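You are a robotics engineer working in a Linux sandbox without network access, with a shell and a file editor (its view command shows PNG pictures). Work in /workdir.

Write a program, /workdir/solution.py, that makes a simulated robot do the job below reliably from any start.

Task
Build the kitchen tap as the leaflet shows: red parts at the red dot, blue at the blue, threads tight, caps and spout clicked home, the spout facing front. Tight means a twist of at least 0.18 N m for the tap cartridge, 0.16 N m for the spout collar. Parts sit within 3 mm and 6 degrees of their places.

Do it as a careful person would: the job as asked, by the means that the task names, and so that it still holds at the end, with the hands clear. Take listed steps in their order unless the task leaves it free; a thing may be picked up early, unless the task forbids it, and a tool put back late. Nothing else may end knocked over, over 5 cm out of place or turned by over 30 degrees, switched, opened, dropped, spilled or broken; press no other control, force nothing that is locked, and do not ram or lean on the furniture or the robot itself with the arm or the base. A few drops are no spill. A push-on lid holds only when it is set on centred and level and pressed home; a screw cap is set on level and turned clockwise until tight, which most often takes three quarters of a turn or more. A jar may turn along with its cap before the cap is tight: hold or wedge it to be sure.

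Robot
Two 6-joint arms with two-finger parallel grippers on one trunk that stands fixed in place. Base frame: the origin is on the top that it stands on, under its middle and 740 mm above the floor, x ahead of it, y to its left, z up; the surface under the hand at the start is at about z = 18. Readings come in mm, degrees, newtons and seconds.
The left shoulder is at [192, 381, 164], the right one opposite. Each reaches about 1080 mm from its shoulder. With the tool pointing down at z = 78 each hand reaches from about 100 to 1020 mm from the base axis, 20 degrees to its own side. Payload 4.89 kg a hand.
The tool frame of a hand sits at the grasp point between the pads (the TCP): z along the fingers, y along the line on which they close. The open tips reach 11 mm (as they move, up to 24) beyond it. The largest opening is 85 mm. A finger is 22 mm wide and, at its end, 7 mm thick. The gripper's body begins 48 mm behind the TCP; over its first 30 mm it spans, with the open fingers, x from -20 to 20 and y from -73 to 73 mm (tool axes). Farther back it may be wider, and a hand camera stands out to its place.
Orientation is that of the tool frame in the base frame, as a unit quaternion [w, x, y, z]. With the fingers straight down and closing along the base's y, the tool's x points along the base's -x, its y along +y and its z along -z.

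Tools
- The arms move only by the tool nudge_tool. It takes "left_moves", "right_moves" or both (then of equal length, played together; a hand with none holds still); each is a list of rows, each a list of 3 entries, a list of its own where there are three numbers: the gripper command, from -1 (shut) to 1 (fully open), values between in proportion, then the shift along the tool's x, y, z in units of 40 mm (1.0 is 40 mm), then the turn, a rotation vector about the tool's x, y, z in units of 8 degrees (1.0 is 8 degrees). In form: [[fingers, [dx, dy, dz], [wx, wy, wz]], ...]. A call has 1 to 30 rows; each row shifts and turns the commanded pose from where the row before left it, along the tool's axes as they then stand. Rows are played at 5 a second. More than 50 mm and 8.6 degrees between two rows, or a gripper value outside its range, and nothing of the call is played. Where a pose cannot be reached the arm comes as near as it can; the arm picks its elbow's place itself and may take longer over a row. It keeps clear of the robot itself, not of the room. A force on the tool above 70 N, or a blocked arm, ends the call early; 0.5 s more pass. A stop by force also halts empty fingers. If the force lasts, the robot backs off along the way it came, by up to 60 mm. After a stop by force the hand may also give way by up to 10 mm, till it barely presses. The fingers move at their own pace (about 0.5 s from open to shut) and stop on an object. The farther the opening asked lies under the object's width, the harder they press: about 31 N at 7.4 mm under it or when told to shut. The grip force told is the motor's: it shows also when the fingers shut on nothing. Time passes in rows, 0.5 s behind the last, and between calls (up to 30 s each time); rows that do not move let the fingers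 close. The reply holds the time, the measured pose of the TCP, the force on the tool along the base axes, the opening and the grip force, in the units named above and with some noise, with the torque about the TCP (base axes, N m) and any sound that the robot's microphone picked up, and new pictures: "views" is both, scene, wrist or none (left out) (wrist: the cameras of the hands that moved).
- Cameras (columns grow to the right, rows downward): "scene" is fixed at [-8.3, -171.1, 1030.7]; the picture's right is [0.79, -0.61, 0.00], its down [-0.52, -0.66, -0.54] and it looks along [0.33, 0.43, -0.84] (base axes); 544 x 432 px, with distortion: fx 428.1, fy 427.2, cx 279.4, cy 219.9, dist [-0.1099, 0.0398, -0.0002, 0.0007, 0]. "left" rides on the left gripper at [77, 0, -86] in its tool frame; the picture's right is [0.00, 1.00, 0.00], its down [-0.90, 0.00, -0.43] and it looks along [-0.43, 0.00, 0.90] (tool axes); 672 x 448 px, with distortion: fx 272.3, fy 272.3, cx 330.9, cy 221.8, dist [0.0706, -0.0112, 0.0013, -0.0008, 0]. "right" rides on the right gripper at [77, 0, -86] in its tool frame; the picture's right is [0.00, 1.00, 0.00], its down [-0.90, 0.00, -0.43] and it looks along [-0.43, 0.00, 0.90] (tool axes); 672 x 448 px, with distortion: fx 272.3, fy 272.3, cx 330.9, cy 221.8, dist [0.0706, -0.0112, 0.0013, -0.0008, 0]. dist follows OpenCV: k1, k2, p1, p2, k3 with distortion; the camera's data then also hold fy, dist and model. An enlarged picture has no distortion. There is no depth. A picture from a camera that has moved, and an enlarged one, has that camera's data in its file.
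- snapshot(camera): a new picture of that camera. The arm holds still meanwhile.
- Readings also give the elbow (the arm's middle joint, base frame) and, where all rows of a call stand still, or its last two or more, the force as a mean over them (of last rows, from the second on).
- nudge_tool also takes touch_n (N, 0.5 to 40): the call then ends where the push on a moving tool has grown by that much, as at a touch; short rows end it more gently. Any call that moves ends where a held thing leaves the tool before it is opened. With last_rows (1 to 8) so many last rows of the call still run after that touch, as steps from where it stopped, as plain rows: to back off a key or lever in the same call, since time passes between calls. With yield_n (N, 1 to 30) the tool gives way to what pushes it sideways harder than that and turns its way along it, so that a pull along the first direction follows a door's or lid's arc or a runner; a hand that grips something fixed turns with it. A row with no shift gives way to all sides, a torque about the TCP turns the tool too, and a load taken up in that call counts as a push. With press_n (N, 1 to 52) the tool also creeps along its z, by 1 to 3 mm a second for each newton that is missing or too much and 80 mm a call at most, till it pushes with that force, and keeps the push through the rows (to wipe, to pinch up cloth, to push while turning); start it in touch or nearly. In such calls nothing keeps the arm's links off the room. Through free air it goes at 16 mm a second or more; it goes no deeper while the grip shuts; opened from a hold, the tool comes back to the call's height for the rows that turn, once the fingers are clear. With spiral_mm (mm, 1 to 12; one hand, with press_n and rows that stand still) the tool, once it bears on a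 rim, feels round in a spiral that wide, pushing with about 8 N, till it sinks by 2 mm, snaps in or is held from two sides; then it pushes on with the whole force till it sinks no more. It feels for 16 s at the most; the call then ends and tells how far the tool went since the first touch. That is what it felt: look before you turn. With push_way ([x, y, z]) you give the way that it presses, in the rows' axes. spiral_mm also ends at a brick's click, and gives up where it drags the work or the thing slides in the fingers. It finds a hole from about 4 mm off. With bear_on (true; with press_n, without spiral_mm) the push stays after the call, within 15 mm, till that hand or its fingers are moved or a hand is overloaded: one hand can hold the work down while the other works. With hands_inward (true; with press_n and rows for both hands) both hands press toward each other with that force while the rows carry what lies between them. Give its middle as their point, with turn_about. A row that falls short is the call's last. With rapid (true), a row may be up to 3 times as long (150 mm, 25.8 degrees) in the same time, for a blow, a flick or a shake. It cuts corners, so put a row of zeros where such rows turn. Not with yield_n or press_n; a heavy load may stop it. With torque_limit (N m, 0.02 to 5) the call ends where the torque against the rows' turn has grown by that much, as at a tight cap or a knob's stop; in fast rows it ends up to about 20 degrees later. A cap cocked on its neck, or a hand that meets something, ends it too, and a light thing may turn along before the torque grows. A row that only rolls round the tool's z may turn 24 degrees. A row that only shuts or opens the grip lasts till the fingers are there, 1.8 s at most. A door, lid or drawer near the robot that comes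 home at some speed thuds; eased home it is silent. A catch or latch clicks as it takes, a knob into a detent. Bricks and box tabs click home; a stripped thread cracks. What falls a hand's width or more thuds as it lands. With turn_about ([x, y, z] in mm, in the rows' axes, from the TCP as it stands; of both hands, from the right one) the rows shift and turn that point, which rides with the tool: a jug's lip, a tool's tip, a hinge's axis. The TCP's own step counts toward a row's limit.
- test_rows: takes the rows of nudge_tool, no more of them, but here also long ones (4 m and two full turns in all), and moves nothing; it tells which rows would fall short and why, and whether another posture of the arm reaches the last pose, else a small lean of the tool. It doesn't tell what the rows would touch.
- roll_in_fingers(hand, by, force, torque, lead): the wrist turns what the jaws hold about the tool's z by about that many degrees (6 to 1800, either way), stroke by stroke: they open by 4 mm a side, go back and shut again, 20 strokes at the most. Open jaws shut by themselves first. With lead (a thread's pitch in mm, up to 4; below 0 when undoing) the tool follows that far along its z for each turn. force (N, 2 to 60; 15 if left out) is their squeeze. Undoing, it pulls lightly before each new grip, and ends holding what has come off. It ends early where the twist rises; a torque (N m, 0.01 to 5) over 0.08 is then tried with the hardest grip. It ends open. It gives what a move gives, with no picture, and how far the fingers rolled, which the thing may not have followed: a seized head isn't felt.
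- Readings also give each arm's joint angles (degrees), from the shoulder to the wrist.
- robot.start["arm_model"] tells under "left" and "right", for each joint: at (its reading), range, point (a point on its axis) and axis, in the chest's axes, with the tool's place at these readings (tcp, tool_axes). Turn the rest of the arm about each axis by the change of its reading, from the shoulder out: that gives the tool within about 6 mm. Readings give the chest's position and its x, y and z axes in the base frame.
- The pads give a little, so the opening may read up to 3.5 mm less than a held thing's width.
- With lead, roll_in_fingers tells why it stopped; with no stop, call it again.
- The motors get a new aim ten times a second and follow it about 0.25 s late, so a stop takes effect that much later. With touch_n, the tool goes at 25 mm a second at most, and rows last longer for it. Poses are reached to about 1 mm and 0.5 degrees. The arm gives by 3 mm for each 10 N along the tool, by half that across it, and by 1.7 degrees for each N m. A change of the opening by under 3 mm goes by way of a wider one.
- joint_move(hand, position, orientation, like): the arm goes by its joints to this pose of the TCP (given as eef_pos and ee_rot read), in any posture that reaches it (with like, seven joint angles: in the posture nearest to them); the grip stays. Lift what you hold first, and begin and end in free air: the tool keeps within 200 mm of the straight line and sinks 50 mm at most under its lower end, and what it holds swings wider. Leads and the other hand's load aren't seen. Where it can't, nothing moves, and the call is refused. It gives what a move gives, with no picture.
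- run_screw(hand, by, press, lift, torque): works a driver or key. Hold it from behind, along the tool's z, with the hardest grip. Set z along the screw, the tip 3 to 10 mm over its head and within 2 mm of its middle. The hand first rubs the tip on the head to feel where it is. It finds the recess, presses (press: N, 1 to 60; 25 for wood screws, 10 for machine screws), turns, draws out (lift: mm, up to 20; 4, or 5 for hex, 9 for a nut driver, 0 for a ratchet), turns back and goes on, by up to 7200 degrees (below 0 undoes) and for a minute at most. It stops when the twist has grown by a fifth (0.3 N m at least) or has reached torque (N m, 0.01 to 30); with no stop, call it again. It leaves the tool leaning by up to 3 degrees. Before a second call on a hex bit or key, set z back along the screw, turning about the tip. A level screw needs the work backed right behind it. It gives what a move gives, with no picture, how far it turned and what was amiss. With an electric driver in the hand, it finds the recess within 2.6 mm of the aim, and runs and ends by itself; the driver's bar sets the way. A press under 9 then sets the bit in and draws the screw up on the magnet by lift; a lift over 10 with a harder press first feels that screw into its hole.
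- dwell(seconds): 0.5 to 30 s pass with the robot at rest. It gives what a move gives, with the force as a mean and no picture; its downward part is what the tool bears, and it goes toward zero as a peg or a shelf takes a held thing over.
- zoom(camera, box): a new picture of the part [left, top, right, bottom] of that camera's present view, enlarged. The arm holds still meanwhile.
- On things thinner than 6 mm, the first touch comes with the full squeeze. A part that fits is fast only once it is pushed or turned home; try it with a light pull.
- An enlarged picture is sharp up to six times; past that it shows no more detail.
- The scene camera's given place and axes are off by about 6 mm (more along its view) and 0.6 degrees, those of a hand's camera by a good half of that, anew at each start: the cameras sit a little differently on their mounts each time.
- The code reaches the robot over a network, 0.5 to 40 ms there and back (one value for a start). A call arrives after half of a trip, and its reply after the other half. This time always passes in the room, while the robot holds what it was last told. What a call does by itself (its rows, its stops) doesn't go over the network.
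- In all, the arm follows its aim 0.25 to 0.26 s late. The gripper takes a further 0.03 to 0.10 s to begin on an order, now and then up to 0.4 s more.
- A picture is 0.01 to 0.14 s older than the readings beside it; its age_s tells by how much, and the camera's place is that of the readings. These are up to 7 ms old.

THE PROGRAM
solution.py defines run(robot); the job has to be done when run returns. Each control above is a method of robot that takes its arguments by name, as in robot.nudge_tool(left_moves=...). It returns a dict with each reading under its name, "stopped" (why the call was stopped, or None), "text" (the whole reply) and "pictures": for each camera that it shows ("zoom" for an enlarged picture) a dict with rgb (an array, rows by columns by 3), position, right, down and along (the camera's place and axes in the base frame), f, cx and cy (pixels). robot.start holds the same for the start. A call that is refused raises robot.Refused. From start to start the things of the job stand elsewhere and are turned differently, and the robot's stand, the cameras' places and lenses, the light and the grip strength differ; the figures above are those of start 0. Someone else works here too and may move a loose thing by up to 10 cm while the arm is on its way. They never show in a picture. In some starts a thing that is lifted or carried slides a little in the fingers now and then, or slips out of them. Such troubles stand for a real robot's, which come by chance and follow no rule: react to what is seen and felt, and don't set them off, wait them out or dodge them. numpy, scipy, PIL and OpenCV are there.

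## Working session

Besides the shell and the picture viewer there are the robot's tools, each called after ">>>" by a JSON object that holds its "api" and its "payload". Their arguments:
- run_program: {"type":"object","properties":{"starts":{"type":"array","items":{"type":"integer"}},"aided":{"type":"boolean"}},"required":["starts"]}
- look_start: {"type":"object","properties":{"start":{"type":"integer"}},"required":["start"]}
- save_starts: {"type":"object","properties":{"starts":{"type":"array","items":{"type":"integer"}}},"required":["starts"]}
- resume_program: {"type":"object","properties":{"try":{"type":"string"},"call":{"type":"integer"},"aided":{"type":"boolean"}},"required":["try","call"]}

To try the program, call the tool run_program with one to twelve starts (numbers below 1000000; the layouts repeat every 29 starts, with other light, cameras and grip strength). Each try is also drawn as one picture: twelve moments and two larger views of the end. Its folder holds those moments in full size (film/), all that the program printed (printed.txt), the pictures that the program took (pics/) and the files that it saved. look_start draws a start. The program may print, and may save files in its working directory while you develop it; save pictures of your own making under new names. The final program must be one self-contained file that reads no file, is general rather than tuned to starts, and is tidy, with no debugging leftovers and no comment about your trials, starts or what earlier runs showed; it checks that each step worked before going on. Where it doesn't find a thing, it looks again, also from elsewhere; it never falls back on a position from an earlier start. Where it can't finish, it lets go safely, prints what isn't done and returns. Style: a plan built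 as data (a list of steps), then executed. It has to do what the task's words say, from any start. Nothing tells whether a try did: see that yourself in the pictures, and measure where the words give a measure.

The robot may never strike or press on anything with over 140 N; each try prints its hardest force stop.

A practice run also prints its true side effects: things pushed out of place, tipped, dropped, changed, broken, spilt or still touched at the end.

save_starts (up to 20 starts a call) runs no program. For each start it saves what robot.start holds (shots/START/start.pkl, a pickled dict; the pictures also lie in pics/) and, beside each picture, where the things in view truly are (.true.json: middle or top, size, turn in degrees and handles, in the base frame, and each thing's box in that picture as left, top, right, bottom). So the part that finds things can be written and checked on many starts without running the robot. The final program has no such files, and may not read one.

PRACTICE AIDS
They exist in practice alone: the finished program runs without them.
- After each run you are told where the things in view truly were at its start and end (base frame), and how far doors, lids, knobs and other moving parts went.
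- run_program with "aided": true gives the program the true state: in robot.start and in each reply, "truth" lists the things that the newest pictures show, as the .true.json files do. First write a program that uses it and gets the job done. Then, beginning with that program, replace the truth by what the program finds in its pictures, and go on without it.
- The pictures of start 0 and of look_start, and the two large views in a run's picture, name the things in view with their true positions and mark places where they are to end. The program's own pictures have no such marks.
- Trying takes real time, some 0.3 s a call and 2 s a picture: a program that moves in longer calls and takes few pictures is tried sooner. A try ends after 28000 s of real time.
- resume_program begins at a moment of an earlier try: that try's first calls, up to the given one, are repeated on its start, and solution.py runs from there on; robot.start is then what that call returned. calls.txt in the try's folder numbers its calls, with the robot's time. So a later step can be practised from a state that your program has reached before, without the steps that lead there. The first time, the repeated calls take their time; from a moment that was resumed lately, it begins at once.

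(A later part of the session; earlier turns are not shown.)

>>> {"api": "run_program", "payload": {"starts": [167,169,170,171,172,173,174,175,176,177,178,179]}}

```text
start 167: the program ran to its end; ended at 1001 s after 442 calls; force stops 0; side effects: none; picture: runs/033_start167/film.png
truly, at the start (base frame, mm): fibre washer middle [233.0, 435.0, 37.0], turned -90.0 degrees; valve shroud middle [457.0, 164.0, 39.0], turned 35.0 degrees; cross handle middle [444.0, 361.0, 34.0], turned -169.0 degrees; fibre washer middle [233.0, 45.0, 37.0], turned -90.0 degrees; valve shroud middle [446.0, 240.0, 39.0], turned 176.0 degrees; cross handle middle [231.0, 246.0, 34.0], turned -42.0 degrees; tap cartridge middle [450.0, 560.0, 12.0], turned -165.0 degrees; index cap middle [239.0, 462.0, 34.0], turned -162.0 degrees; tap cartridge middle [270.0, -43.0, 38.0], turned -151.0 degrees; index cap middle [254.0, 140.0, 34.0], turned -102.0 degrees; spout collar middle [252.0, 397.0, 35.0], turned 37.0 degrees; tap spout middle [506.0, -11.0, 119.0], turned 50.0 degrees; leg tube middle [383.0, -95.0, 58.0], turned -90.0 degrees; leg tube middle [458.0, -95.0, 58.0], turned -90.0 degrees; leg tube middle [308.0, -95.0, 58.0], turned -90.0 degrees; orange t-shirt middle [171.0, 755.0, 19.0], its own corners (two of the hem, then the upper outer ends) [[242.0, 801.0, 2.0], [261.0, 790.0, 2.0], [208.0, 705.0, 1.0], [234.0, 707.0, 2.0]], the middle of its top edge [75.0, 744.0, 21.0], 23% lying open
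truly, at the end (base frame, mm): fibre washer middle [348.0, 325.0, 101.0], turned -90.0 degrees; valve shroud middle [348.0, 155.0, 117.0], turned 35.0 degrees; cross handle middle [348.0, 325.0, 138.0], turned 135.0 degrees; valve shroud middle [349.0, 325.0, 117.0], turned 174.0 degrees; cross handle middle [348.0, 155.0, 138.0], turned -45.0 degrees; tap cartridge middle [348.0, 325.0, 121.0], turned -78.0 degrees; index cap middle [348.0, 325.0, 155.0], turned 153.0 degrees; index cap middle [348.0, 155.0, 155.0], turned -102.0 degrees; spout collar middle [348.0, 240.0, 103.0], turned 43.0 degrees; tap spout middle [289.0, 240.0, 195.0], turned -90.0 degrees
The tap is built.
clock 1001.2 calls 442 pics 77 cpu 117

start 169: the program ran to its end; ended at 1136 s after 491 calls; force stops 0; side effects: none; picture: runs/033_start169/film.png
truly, at the start (base frame, mm): fibre washer middle [233.0, 635.0, 37.0], turned -90.0 degrees; valve shroud middle [434.0, 458.0, 39.0], turned -107.0 degrees; cross handle middle [394.0, 623.0, 34.0], turned -35.0 degrees; fibre washer middle [233.0, 245.0, 37.0], turned -90.0 degrees; valve shroud middle [448.0, 391.0, 39.0], turned 156.0 degrees; cross handle middle [259.0, 423.0, 34.0], turned -180.0 degrees; tap cartridge middle [160.0, 693.0, 38.0], turned -153.0 degrees; index cap middle [241.0, 588.0, 34.0], turned -91.0 degrees; tap cartridge middle [146.0, 267.0, 38.0], turned -87.0 degrees; index cap middle [232.0, 324.0, 38.0], turned 54.0 degrees; spout collar middle [230.0, 504.0, 35.0], turned 176.0 degrees; tap spout middle [506.0, 189.0, 119.0], turned 50.0 degrees; leg tube middle [458.0, 105.0, 58.0], turned -90.0 degrees; leg tube middle [383.0, 105.0, 58.0], turned -90.0 degrees; leg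 socket middle [458.0, 25.0, 24.0], turned -90.0 degrees; leg tube middle [308.0, 105.0, 58.0], turned -90.0 degrees
truly, at the end (base frame, mm): fibre washer middle [348.0, 524.0, 101.0], turned -91.0 degrees; valve shroud middle [348.0, 525.0, 117.0], turned -109.0 degrees; cross handle middle [348.0, 525.0, 138.0], turned 45.0 degrees; valve shroud middle [348.0, 355.0, 117.0], turned 156.0 degrees; cross handle middle [348.0, 355.0, 138.0], turned -135.0 degrees; index cap middle [348.0, 525.0, 155.0], turned 124.0 degrees; index cap middle [348.0, 355.0, 155.0], turned 128.0 degrees; spout collar middle [348.0, 440.0, 103.0], turned 179.0 degrees; tap spout middle [289.0, 440.0, 195.0], turned -90.0 degrees
truly, parts that move: glue gun switch turns from 0 (shut) to 90 (open) degrees: 0 at the start, 0 to 0 on the way, 0 at the end
Attempt 1 to fit the shroud at the red port: the fingers did not close on it
The tap is built.
clock 1136.2 calls 491 pics 90 cpu 141

start 170: the program ran to its end; ended at 1191 s after 516 calls; force stops 0; side effects: none; picture: runs/033_start170/film.png
truly, at the start (base frame, mm): fibre washer middle [233.0, 435.0, 37.0], turned -90.0 degrees; valve shroud middle [315.0, 438.0, 39.0], turned -94.0 degrees; cross handle middle [459.0, 378.0, 34.0], turned -69.0 degrees; fibre washer middle [233.0, 45.0, 37.0], turned -90.0 degrees; valve shroud middle [309.0, 81.0, 39.0], turned -52.0 degrees; cross handle middle [256.0, 185.0, 35.0], turned -103.0 degrees; tap cartridge middle [169.0, 327.0, 38.0], turned -51.0 degrees; index cap middle [252.0, 279.0, 34.0], turned -89.0 degrees; tap cartridge middle [166.0, 115.0, 38.0], turned 124.0 degrees; index cap middle [250.0, 89.0, 34.0], turned -88.0 degrees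; spout collar middle [445.0, 176.0, 35.0], turned -63.0 degrees; tap spout middle [506.0, -11.0, 119.0], turned 50.0 degrees; leg tube middle [383.0, -95.0, 58.0], turned -90.0 degrees; leg tube middle [458.0, -95.0, 58.0], turned -90.0 degrees; leg tube middle [308.0, -95.0, 58.0], turned -90.0 degrees; leg tube middle [233.0, -95.0, 58.0], turned -90.0 degrees
truly, at the end (base frame, mm): fibre washer middle [349.0, 325.0, 101.0], turned 106.0 degrees; valve shroud middle [348.0, 325.0, 117.0], turned -101.0 degrees; cross handle middle [348.0, 325.0, 138.0], turned 45.0 degrees; fibre washer middle [349.0, 155.0, 101.0], turned -91.0 degrees; valve shroud middle [349.0, 155.0, 117.0], turned -53.0 degrees; cross handle middle [348.0, 155.0, 138.0], turned -135.0 degrees; tap cartridge middle [348.0, 325.0, 121.0], turned -179.0 degrees; index cap middle [348.0, 325.0, 155.0], turned -90.0 degrees; tap cartridge middle [348.0, 155.0, 121.0], turned 132.0 degrees; index cap middle [348.0, 155.0, 155.0], turned -88.0 degrees; spout collar middle [348.0, 240.0, 103.0], turned -65.0 degrees; tap spout middle [289.0, 240.0, 195.0], turned -90.0 degrees
Attempt 1 to fit the shroud at the red port: stopped in row 8 (left hand): the held thing left the tool; the commanded pose is now the measured one
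Attempt 1 to fit the handle at the red port: stopped in row 2 (left hand): the held thing left the tool; the commanded pose is now the measured one
The tap is built.
clock 1191.0 calls 516 pics 101 cpu 183

start 171: the program ran to its end; ended at 1119 s after 485 calls; force stops 0; side effects: none; picture: runs/033_start171/film.png
truly, at the start (base frame, mm): valve shroud middle [445.0, 351.0, 39.0], turned 40.0 degrees; cross handle middle [403.0, 444.0, 34.0], turned -154.0 degrees; fibre washer middle [233.0, 45.0, 37.0], turned -90.0 degrees; valve shroud middle [373.0, 55.0, 39.0], turned -45.0 degrees; cross handle middle [233.0, 195.0, 34.0], turned -45.0 degrees; tap cartridge middle [176.0, 282.0, 38.0], turned -143.0 degrees; index cap middle [244.0, 294.0, 34.0], turned -65.0 degrees; tap cartridge middle [323.0, -50.0, 18.0], turned 141.0 degrees; index cap middle [291.0, 83.0, 34.0], turned -92.0 degrees; spout collar middle [463.0, 150.0, 35.0], turned 71.0 degrees; tap spout middle [506.0, -11.0, 119.0], turned 50.0 degrees; leg tube middle [458.0, -95.0, 58.0], turned -90.0 degrees; leg tube middle [383.0, -95.0, 58.0], turned -90.0 degrees; tap leaflet middle [617.0, 296.0, 133.0], turned -87.0 degrees; leg tube middle [309.0, -95.0, 58.0], turned -103.0 degrees; leg socket middle [458.0, -175.0, 24.0], turned -90.0 degrees
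truly, at the end (base frame, mm): valve shroud middle [348.0, 325.0, 117.0], turned 40.0 degrees; cross handle middle [348.0, 325.0, 138.0], turned -135.0 degrees; valve shroud middle [349.0, 155.0, 117.0], turned -45.0 degrees; cross handle middle [348.0, 155.0, 138.0], turned -45.0 degrees; index cap middle [348.0, 325.0, 155.0], turned -66.0 degrees; index cap middle [348.0, 155.0, 155.0], turned -95.0 degrees; spout collar middle [348.0, 240.0, 103.0], turned 71.0 degrees; tap spout middle [289.0, 240.0, 195.0], turned -90.0 degrees
The tap is built.
clock 1118.6 calls 485 pics 90 cpu 151

start 172: the program ran to its end; ended at 992 s after 433 calls; force stops 0; side effects: none; picture: runs/033_start172/film.png
truly, at the start (base frame, mm): valve shroud middle [435.0, 350.0, 39.0], turned -23.0 degrees; cross handle middle [422.0, 427.0, 34.0], turned -70.0 degrees; fibre washer middle [233.0, 45.0, 37.0], turned -90.0 degrees; valve shroud middle [450.0, 181.0, 39.0], turned -39.0 degrees; cross handle middle [311.0, 55.0, 34.0], turned -87.0 degrees; tap cartridge middle [329.0, 503.0, 38.0], turned -20.0 degrees; index cap middle [236.0, 141.0, 34.0], turned 20.0 degrees; spout collar middle [312.0, 422.0, 35.0], turned 9.0 degrees; tap spout middle [506.0, -11.0, 119.0], turned 50.0 degrees; leg tube middle [458.0, -95.0, 58.0], turned -90.0 degrees; leg tube middle [383.0, -95.0, 58.0], turned -90.0 degrees; tap leaflet middle [614.0, 279.0, 133.0], turned -91.0 degrees; leg tube middle [308.0, -95.0, 58.0], turned -90.0 degrees; leg tube middle [233.0, -95.0, 58.0], turned -90.0 degrees; leg socket middle [458.0, -175.0, 24.0], turned -90.0 degrees; leg socket middle [383.0, -175.0, 24.0], turned -90.0 degrees
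truly, at the end (base frame, mm): valve shroud middle [348.0, 325.0, 117.0], turned -22.0 degrees; cross handle middle [348.0, 325.0, 138.0], turned -45.0 degrees; valve shroud middle [348.0, 155.0, 117.0], turned -39.0 degrees; cross handle middle [348.0, 155.0, 138.0], turned -44.0 degrees; tap cartridge middle [348.0, 325.0, 121.0], turned -26.0 degrees; index cap middle [348.0, 325.0, 155.0], turned -74.0 degrees; index cap middle [348.0, 155.0, 155.0], turned 20.0 degrees; spout collar middle [348.0, 240.0, 103.0], turned 9.0 degrees; tap spout middle [289.0, 240.0, 195.0], turned -90.0 degrees
The tap is built.
clock 991.6 calls 433 pics 77 cpu 107

start 173: the program ran to its end; ended at 1106 s after 473 calls; force stops 0; side effects: none; picture: runs/033_start173/film.png
truly, at the start (base frame, mm): fibre washer middle [233.0, 635.0, 37.0], turned -90.0 degrees; valve shroud middle [364.0, 638.0, 39.0], turned -101.0 degrees; cross handle middle [458.0, 635.0, 34.0], turned -70.0 degrees; fibre washer middle [233.0, 245.0, 37.0], turned -90.0 degrees; valve shroud middle [442.0, 358.0, 39.0], turned -97.0 degrees; cross handle middle [223.0, 457.0, 34.0], turned -52.0 degrees; tap cartridge middle [156.0, 692.0, 38.0], turned 117.0 degrees; index cap middle [255.0, 568.0, 34.0], turned 52.0 degrees; tap cartridge middle [334.0, 143.0, 20.0], turned 58.0 degrees; index cap middle [245.0, 360.0, 34.0], turned 27.0 degrees; spout collar middle [390.0, 261.0, 35.0], turned 69.0 degrees; tap spout middle [506.0, 189.0, 119.0], turned 50.0 degrees; leg tube middle [383.0, 105.0, 58.0], turned -90.0 degrees; leg tube middle [458.0, 105.0, 58.0], turned -90.0 degrees; leg tube middle [308.0, 105.0, 58.0], turned -90.0 degrees; leg socket middle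 [383.0, 25.0, 24.0], turned -90.0 degrees
truly, at the end (base frame, mm): fibre washer middle [348.0, 525.0, 101.0], turned -90.0 degrees; valve shroud middle [348.0, 525.0, 117.0], turned -101.0 degrees; cross handle middle [348.0, 355.0, 138.0], turned -45.0 degrees; valve shroud middle [348.0, 355.0, 117.0], turned -97.0 degrees; cross handle middle [348.0, 525.0, 138.0], turned -45.0 degrees; tap cartridge middle [348.0, 525.0, 121.0], turned 63.0 degrees; index cap middle [348.0, 525.0, 155.0], turned -89.0 degrees; index cap middle [348.0, 355.0, 155.0], turned 28.0 degrees; spout collar middle [348.0, 440.0, 103.0], turned 67.0 degrees; tap spout middle [289.0, 440.0, 195.0], turned -90.0 degrees
The tap is built.
clock 1105.9 calls 473 pics 84 cpu 145

start 174: the program ran to its end; ended at 1014 s after 444 calls; force stops 0; side effects: none; picture: runs/033_start174/film.png
truly, at the start (base frame, mm): fibre washer middle [233.0, 435.0, 37.0], turned -90.0 degrees; valve shroud middle [452.0, 288.0, 39.0], turned 159.0 degrees; cross handle middle [427.0, 418.0, 34.0], turned 19.0 degrees; fibre washer middle [233.0, 45.0, 37.0], turned -90.0 degrees; valve shroud middle [426.0, 181.0, 39.0], turned -15.0 degrees; cross handle middle [251.0, 167.0, 34.0], turned 88.0 degrees; index cap middle [249.0, 317.0, 34.0], turned 86.0 degrees; tap cartridge middle [222.0, -16.0, 38.0], turned 97.0 degrees; index cap middle [219.0, 70.0, 34.0], turned -177.0 degrees; spout collar middle [246.0, 267.0, 35.0], turned 8.0 degrees; tap spout middle [506.0, -11.0, 119.0], turned 50.0 degrees; leg tube middle [458.0, -95.0, 58.0], turned -90.0 degrees; leg tube middle [383.0, -95.0, 58.0], turned -90.0 degrees; tap leaflet middle [612.0, 265.0, 133.0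], turned -90.0 degrees; leg tube middle [308.0, -95.0, 58.0], turned -90.0 degrees; battery charger plug middle [798.0, 410.0, 195.0], turned 90.0 degrees
truly, at the end (base frame, mm): valve shroud middle [349.0, 325.0, 117.0], turned 158.0 degrees; cross handle middle [348.0, 325.0, 138.0], turned 45.0 degrees; valve shroud middle [348.0, 155.0, 117.0], turned 135.0 degrees; cross handle middle [348.0, 155.0, 138.0], turned 45.0 degrees; index cap middle [348.0, 325.0, 155.0], turned 86.0 degrees; index cap middle [348.0, 155.0, 155.0], turned 174.0 degrees; spout collar middle [348.0, 240.0, 103.0], turned 7.0 degrees; tap spout middle [289.0, 240.0, 195.0], turned -90.0 degrees
The tap is built.
clock 1014.1 calls 444 pics 77 cpu 107

start 175: the program ran to its end; ended at 1026 s after 441 calls; force stops 0; side effects: none; picture: runs/033_start175/film.png
truly, at the start (base frame, mm): fibre washer middle [233.0, 635.0, 37.0], turned -90.0 degrees; valve shroud middle [433.0, 301.0, 39.0], turned 43.0 degrees; cross handle middle [430.0, 635.0, 34.0], turned -67.0 degrees; fibre washer middle [233.0, 245.0, 37.0], turned -90.0 degrees; valve shroud middle [443.0, 544.0, 39.0], turned 49.0 degrees; cross handle middle [222.0, 362.0, 34.0], turned -47.0 degrees; tap cartridge middle [123.0, 642.0, 12.0], turned -87.0 degrees; index cap middle [262.0, 489.0, 34.0], turned 74.0 degrees; tap cartridge middle [393.0, 159.0, 38.0], turned 124.0 degrees; index cap middle [242.0, 284.0, 34.0], turned -32.0 degrees; spout collar middle [452.0, 378.0, 35.0], turned 62.0 degrees; tap spout middle [506.0, 189.0, 119.0], turned 50.0 degrees; leg tube middle [383.0, 105.0, 58.0], turned -90.0 degrees; leg tube middle [458.0, 105.0, 58.0], turned -90.0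 degrees; leg tube middle [308.0, 105.0, 58.0], turned -90.0 degrees; leg socket middle [383.0, 25.0, 24.0], turned -90.0 degrees
truly, at the end (base frame, mm): fibre washer middle [348.0, 525.0, 101.0], turned -90.0 degrees; valve shroud middle [348.0, 355.0, 117.0], turned 45.0 degrees; cross handle middle [348.0, 525.0, 138.0], turned -46.0 degrees; valve shroud middle [348.0, 526.0, 117.0], turned 48.0 degrees; cross handle middle [348.0, 355.0, 138.0], turned -45.0 degrees; tap cartridge middle [348.0, 525.0, 121.0], turned -42.0 degrees; index cap middle [348.0, 525.0, 155.0], turned 75.0 degrees; index cap middle [348.0, 355.0, 154.0], turned -32.0 degrees; spout collar middle [348.0, 440.0, 103.0], turned 62.0 degrees; tap spout middle [289.0, 440.0, 195.0], turned -90.0 degrees
The tap is built.
clock 1026.1 calls 441 pics 77 cpu 114

start 176: the program ran to its end; ended at 1126 s after 480 calls; force stops 0; side effects: none; picture: runs/033_start176/film.png
truly, at the start (base frame, mm): fibre washer middle [233.0, 635.0, 37.0], turned -90.0 degrees; valve shroud middle [240.0, 479.0, 39.0], turned -47.0 degrees; cross handle middle [458.0, 594.0, 34.0], turned -177.0 degrees; fibre washer middle [233.0, 245.0, 37.0], turned -90.0 degrees; valve shroud middle [372.0, 291.0, 39.0], turned 93.0 degrees; cross handle middle [257.0, 396.0, 34.0], turned -68.0 degrees; tap cartridge middle [200.0, 758.0, 12.0], turned -166.0 degrees; index cap middle [315.0, 638.0, 34.0], turned -45.0 degrees; tap cartridge middle [174.0, 175.0, 38.0], turned 142.0 degrees; index cap middle [254.0, 319.0, 34.0], turned -83.0 degrees; spout collar middle [443.0, 469.0, 35.0], turned 147.0 degrees; tap spout middle [506.0, 189.0, 119.0], turned 50.0 degrees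; leg tube middle [383.0, 105.0, 58.0], turned -90.0 degrees; leg tube middle [458.0, 105.0, 58.0], turned -90.0 degrees; leg tube middle [308.0, 105.0, 58.0], turned -90.0 degrees; leg socket middle [383.0, 25.0, 24.0], turned -90.0 degrees
truly, at the end (base frame, mm): fibre washer middle [348.0, 524.0, 101.0], turned -91.0 degrees; valve shroud middle [349.0, 525.0, 117.0], turned -47.0 degrees; cross handle middle [348.0, 525.0, 138.0], turned 135.0 degrees; valve shroud middle [348.0, 355.0, 117.0], turned 89.0 degrees; cross handle middle [348.0, 355.0, 138.0], turned -45.0 degrees; tap cartridge middle [348.0, 525.0, 121.0], turned -143.0 degrees; index cap middle [348.0, 525.0, 155.0], turned -48.0 degrees; index cap middle [348.0, 355.0, 155.0], turned 126.0 degrees; spout collar middle [348.0, 440.0, 103.0], turned 150.0 degrees; tap spout middle [289.0, 440.0, 195.0], turned -90.0 degrees
Attempt 1 to fit the blue cartridge at the blue port: stopped in row 4 (left hand): the held thing left the tool; the commanded pose is now the measured one
The tap is built.
clock 1126.3 calls 480 pics 89 cpu 144

start 177: the program ran to its end; ended at 975 s after 433 calls; force stops 0; side effects: none; picture: runs/033_start177/film.png
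truly, at the start (base frame, mm): fibre washer middle [233.0, 435.0, 37.0], turned -90.0 degrees; valve shroud middle [371.0, 414.0, 39.0], turned -79.0 degrees; cross handle middle [458.0, 435.0, 34.0], turned -70.0 degrees; fibre washer middle [233.0, 45.0, 37.0], turned -90.0 degrees; valve shroud middle [378.0, 60.0, 39.0], turned -115.0 degrees; cross handle middle [228.0, 220.0, 35.0], turned -82.0 degrees; tap cartridge middle [136.0, 262.0, 38.0], turned -48.0 degrees; index cap middle [261.0, 407.0, 34.0], turned 81.0 degrees; tap cartridge middle [202.0, -25.0, 38.0], turned -99.0 degrees; index cap middle [238.0, 91.0, 34.0], turned -85.0 degrees; spout collar middle [448.0, 315.0, 35.0], turned -138.0 degrees; tap spout middle [506.0, -11.0, 119.0], turned 50.0 degrees; leg tube middle [383.0, -95.0, 58.0], turned -90.0 degrees; leg tube middle [458.0, -95.0, 58.0], turned -90.0 degrees; leg tube middle [308.0, -95.0, 58.0], turned -90.0 degrees; leg tube middle [233.0, -95.0, 58.0], turned -90.0 degrees
truly, at the end (base frame, mm): valve shroud middle [348.0, 325.0, 117.0], turned -79.0 degrees; cross handle middle [348.0, 325.0, 138.0], turned -45.0 degrees; valve shroud middle [348.0, 155.0, 117.0], turned -115.0 degrees; cross handle middle [348.0, 155.0, 138.0], turned -45.0 degrees; index cap middle [348.0, 325.0, 155.0], turned 84.0 degrees; index cap middle [348.0, 155.0, 155.0], turned -86.0 degrees; spout collar middle [348.0, 240.0, 103.0], turned -137.0 degrees; tap spout middle [289.0, 240.0, 195.0], turned -90.0 degrees
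The tap is built.
clock 974.9 calls 433 pics 77 cpu 110

start 178: the program ran to its end; ended at 1042 s after 443 calls; force stops 0; side effects: none; picture: runs/033_start178/film.png
truly, at the start (base frame, mm): fibre washer middle [233.0, 635.0, 37.0], turned -90.0 degrees; valve shroud middle [363.0, 634.0, 39.0], turned -86.0 degrees; cross handle middle [458.0, 635.0, 34.0], turned -70.0 degrees; fibre washer middle [233.0, 245.0, 37.0], turned -90.0 degrees; valve shroud middle [447.0, 351.0, 39.0], turned 107.0 degrees; cross handle middle [444.0, 551.0, 34.0], turned -83.0 degrees; tap cartridge middle [165.0, 618.0, 38.0], turned 18.0 degrees; index cap middle [256.0, 577.0, 34.0], turned -64.0 degrees; tap cartridge middle [135.0, 262.0, 38.0], turned 41.0 degrees; index cap middle [230.0, 346.0, 34.0], turned -46.0 degrees; spout collar middle [243.0, 430.0, 35.0], turned -120.0 degrees; tap spout middle [506.0, 189.0, 119.0], turned 50.0 degrees; leg tube middle [383.0, 105.0, 58.0], turned -90.0 degrees; leg tube middle [458.0, 105.0, 58.0], turned -90.0 degrees; leg tube middle [308.0, 105.0, 58.0], turned -90.0 degrees; leg socket middle [383.0, 25.0, 24.0], turned -90.0 degrees
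truly, at the end (base frame, mm): fibre washer middle [348.0, 525.0, 101.0], turned -87.0 degrees; valve shroud middle [349.0, 525.0, 117.0], turned -86.0 degrees; cross handle middle [348.0, 355.0, 138.0], turned -45.0 degrees; valve shroud middle [348.0, 355.0, 117.0], turned 106.0 degrees; cross handle middle [348.0, 525.0, 138.0], turned 134.0 degrees; tap cartridge middle [348.0, 525.0, 121.0], turned -5.0 degrees; index cap middle [348.0, 525.0, 155.0], turned -65.0 degrees; index cap middle [348.0, 355.0, 155.0], turned -44.0 degrees; spout collar middle [348.0, 440.0, 103.0], turned -120.0 degrees; tap spout middle [289.0, 440.0, 195.0], turned -90.0 degrees
The tap is built.
clock 1041.8 calls 443 pics 77 cpu 111

start 179: the program ran to its end; ended at 1013 s after 438 calls; force stops 0; side effects: none; picture: runs/033_start179/film.png
truly, at the start (base frame, mm): fibre washer middle [233.0, 435.0, 37.0], turned -90.0 degrees; valve shroud middle [300.0, 422.0, 39.0], turned -121.0 degrees; cross handle middle [458.0, 435.0, 34.0], turned -70.0 degrees; fibre washer middle [233.0, 45.0, 37.0], turned -90.0 degrees; valve shroud middle [424.0, 327.0, 39.0], turned 73.0 degrees; cross handle middle [340.0, 60.0, 34.0], turned -56.0 degrees; tap cartridge middle [371.0, 499.0, 38.0], turned -115.0 degrees; index cap middle [256.0, 336.0, 34.0], turned -119.0 degrees; tap cartridge middle [162.0, 218.0, 38.0], turned 167.0 degrees; index cap middle [236.0, 124.0, 37.0], turned 91.0 degrees; spout collar middle [447.0, 120.0, 35.0], turned -36.0 degrees; tap spout middle [506.0, -11.0, 119.0], turned 50.0 degrees; leg tube middle [383.0, -95.0, 58.0], turned -90.0 degrees; leg tube middle [458.0, -95.0, 58.0], turned -90.0 degrees; leg tube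 middle [308.0, -95.0, 58.0], turned -90.0 degrees; orange t-shirt middle [171.0, 755.0, 19.0], its own corners (two of the hem, then the upper outer ends) [[242.0, 801.0, 2.0], [261.0, 790.0, 2.0], [208.0, 705.0, 1.0], [234.0, 707.0, 2.0]], the middle of its top edge [75.0, 744.0, 21.0], 23% lying open
truly, at the end (base frame, mm): fibre washer middle [348.0, 325.0, 101.0], turned 60.0 degrees; valve shroud middle [348.0, 155.0, 117.0], turned 179.0 degrees; cross handle middle [348.0, 325.0, 138.0], turned -45.0 degrees; valve shroud middle [348.0, 324.0, 117.0], turned -93.0 degrees; cross handle middle [348.0, 155.0, 138.0], turned -45.0 degrees; tap cartridge middle [348.0, 325.0, 121.0], turned -124.0 degrees; index cap middle [348.0, 155.0, 155.0], turned -11.0 degrees; spout collar middle [348.0, 240.0, 103.0], turned -28.0 degrees; tap spout middle [289.0, 240.0, 195.0], turned -90.0 degrees
The tap is built.
clock 1012.5 calls 438 pics 78 cpu 108
```

View /workdir/runs/033_start179/film.png

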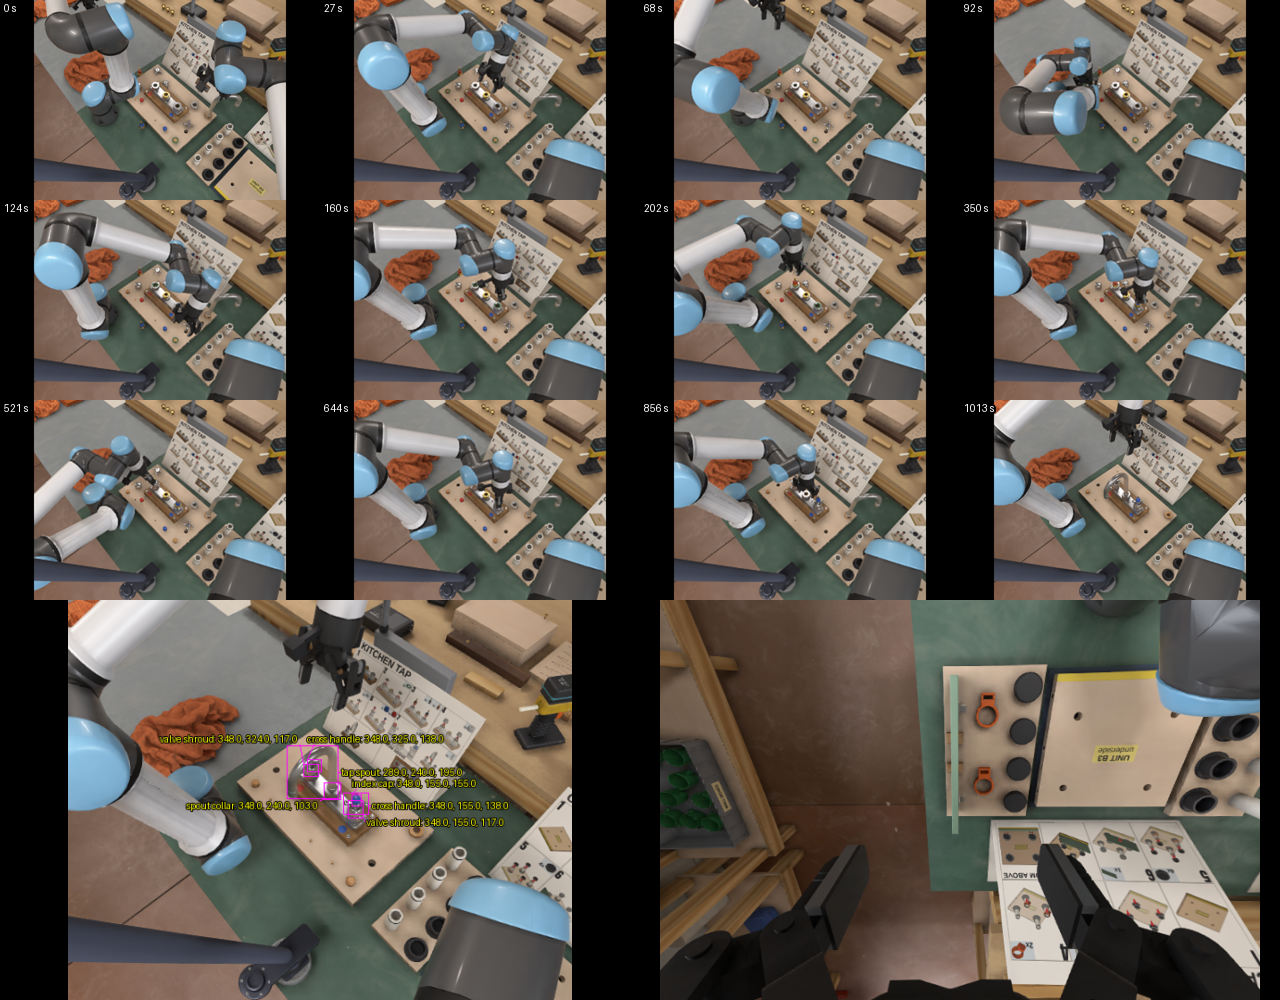

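```bash
cd /workdir; grep -h -E 'examine (red|blue) cap|heard' runs/033_start179/log.txt; for d in runs/03[23]_*; do echo -n "${d##*start}: snaps $(grep -c 'heard.*snap' $d/log.txt) harder $(grep -c 'pressed harder' $d/log.txt) spiral $(grep -c spiral $d/log.txt) barred $(grep -c barred $d/log.txt) other: $(grep -o 'heard[^]]*' $d/log.txt | grep -v snap | sort | uniq -c | tr '\n' ' ')"; echo; done; cat runs/03[23]_*/log.txt | grep -E ' (examine|measure) ' | sed -E 's/ (red|blue) / /' | awk '{k=$4" "$5; n[k]++; if(!(k in m)||$6<m[k])m[k]=$6; v[k]=v[k]" "$6} END{for(k in n) print k,n[k],v[k]}' | while read a b n v; do echo "$a $b $n: $(echo $v | tr ' ' '\n' | sort -n | head -7 | tr '\n' ' ')"; done | sort
```

```text
316 688 p55 ['heard: snap']
325 702 p57 examine red cap 0.92 [0.05,-0.03,0.38] [0.21,0.55,-7.19]
348 746 p61 ['heard: snap']
357 758 p63 examine blue cap 0.94 [-0.28,-0.17,0.61] [-0.4,0.52,2.7]
412 946 p71 ['heard: snap']
153: snaps 3 harder 0 spiral 0 barred 0 other: 
154: snaps 3 harder 0 spiral 0 barred 0 other: 
155: snaps 3 harder 0 spiral 0 barred 0 other: 
156: snaps 3 harder 0 spiral 0 barred 0 other: 
157: snaps 3 harder 0 spiral 0 barred 0 other: 
158: snaps 3 harder 0 spiral 0 barred 0 other: 
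159: snaps 3 harder 0 spiral 0 barred 0 other: 
160: snaps 3 harder 0 spiral 0 barred 0 other: 
162: snaps 3 harder 0 spiral 0 barred 0 other: 
164: snaps 3 harder 0 spiral 0 barred 0 other: 
166: snaps 3 harder 0 spiral 0 barred 22 other: 
168: snaps 3 harder 0 spiral 1 barred 0 other: 
167: snaps 3 harder 0 spiral 0 barred 2 other: 
169: snaps 3 harder 0 spiral 0 barred 0 other: 
170: snaps 3 harder 0 spiral 0 barred 0 other: 
171: snaps 3 harder 0 spiral 0 barred 0 other: 
172: snaps 3 harder 0 spiral 0 barred 0 other: 
173: snaps 3 harder 0 spiral 0 barred 0 other: 
174: snaps 3 harder 0 spiral 0 barred 0 other: 
175: snaps 3 harder 0 spiral 0 barred 0 other: 
176: snaps 3 harder 0 spiral 0 barred 0 other: 
177: snaps 3 harder 0 spiral 0 barred 0 other: 
178: snaps 3 harder 0 spiral 0 barred 0 other: 
179: snaps 3 harder 0 spiral 0 barred 0 other: 
examine cap 48: 0.84 0.86 0.88 0.89 0.89 0.90 0.90 
examine cartridge 50: 0.10 0.11 0.74 0.75 0.80 0.80 0.80 
examine collar 24: 0.86 0.87 0.89 0.90 0.90 0.91 0.91 
examine handle 100: 0.29 0.29 0.34 0.35 0.75 0.75 0.76 
examine shroud 51: 0.38 0.40 0.48 0.72 0.77 0.77 0.78 
examine spout 24: 0.63 0.64 0.65 0.65 0.65 0.65 0.66 
examine washer 48: 0.86 0.87 0.88 0.88 0.90 0.90 0.90 
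measure cap 105: 0.00 0.20 0.82 0.84 0.89 0.90 0.91 
measure cartridge 105: 0.38 0.71 0.71 0.73 0.74 0.75 0.76 
measure collar 48: 0.87 0.88 0.88 0.88 0.91 0.91 0.91 
measure handle 104: 0.76 0.79 0.79 0.80 0.80 0.81 0.81 
measure shroud 102: 0.77 0.78 0.79 0.80 0.82 0.83 0.83 
measure spout 48: 0.63 0.67 0.68 0.68 0.69 0.69 0.70 
measure washer 96: 0.87 0.88 0.89 0.90 0.90 0.90 0.90 
```

```bash
cd /workdir/dev; OMP_NUM_THREADS=1 python3 show.py raw 033s179:74,75,76,77; grep -B3 -A6 barred ../runs/033_start167/log.txt | cut -c1-160
```

```text
295 653 p53 short left hand would fall short: row 22 (row 22: the arm would meet the robot's body; short by 22.0 mm and 0.0 degrees; no clear posture reaches th
296 653 p53 short left hand would fall short: row 26 (row 26: the arm would meet the robot's body; short by 23.0 mm and 0.0 degrees; no clear posture reaches th
297 653 p53 short left hand would fall short: row 30 (row 30: the arm would meet the robot's body; short by 24.0 mm and 0.0 degrees; no clear posture reaches th
297 653 p53 barred
297 653 p53 grasp 46.79 20.50 33.50 20.00 20.00 True
298 653 p53 short left hand would fall short: row 21 (row 21: the arm would meet the robot's body; short by 28.0 mm and 0.0 degrees; no clear posture reaches th
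299 653 p53 short left hand would fall short: row 25 (row 25: the arm would meet the robot's body; short by 27.0 mm and 0.0 degrees; no clear posture reaches th
300 653 p53 short left hand would fall short: row 29 (row 29: the arm would meet the robot's body; short by 25.0 mm and 0.0 degrees; no clear posture reaches th
300 653 p53 barred
300 653 p53 grasp 49.04 20.50 33.50 30.00 30.00 True
303 664 p54 measure red cap 0.96 [238.58,461.67,34.74] 1.95 26.00
303 664 p54 grasp 46.99 20.50 33.50 30.00 30.00 True
310 674 p54 closed 20.50 20.50 [0.03,0.06,0.18] [-0.5,-0.9,-0.2] 31.5
314 680 p55 in hand red cap 0.90 [0.54,-0.07,0.16] 0.92 [0.05,-0.15,2.04] 0.93 [-0.78,-0.23,4.17] 3.05
314 680 p55   chose firm
```

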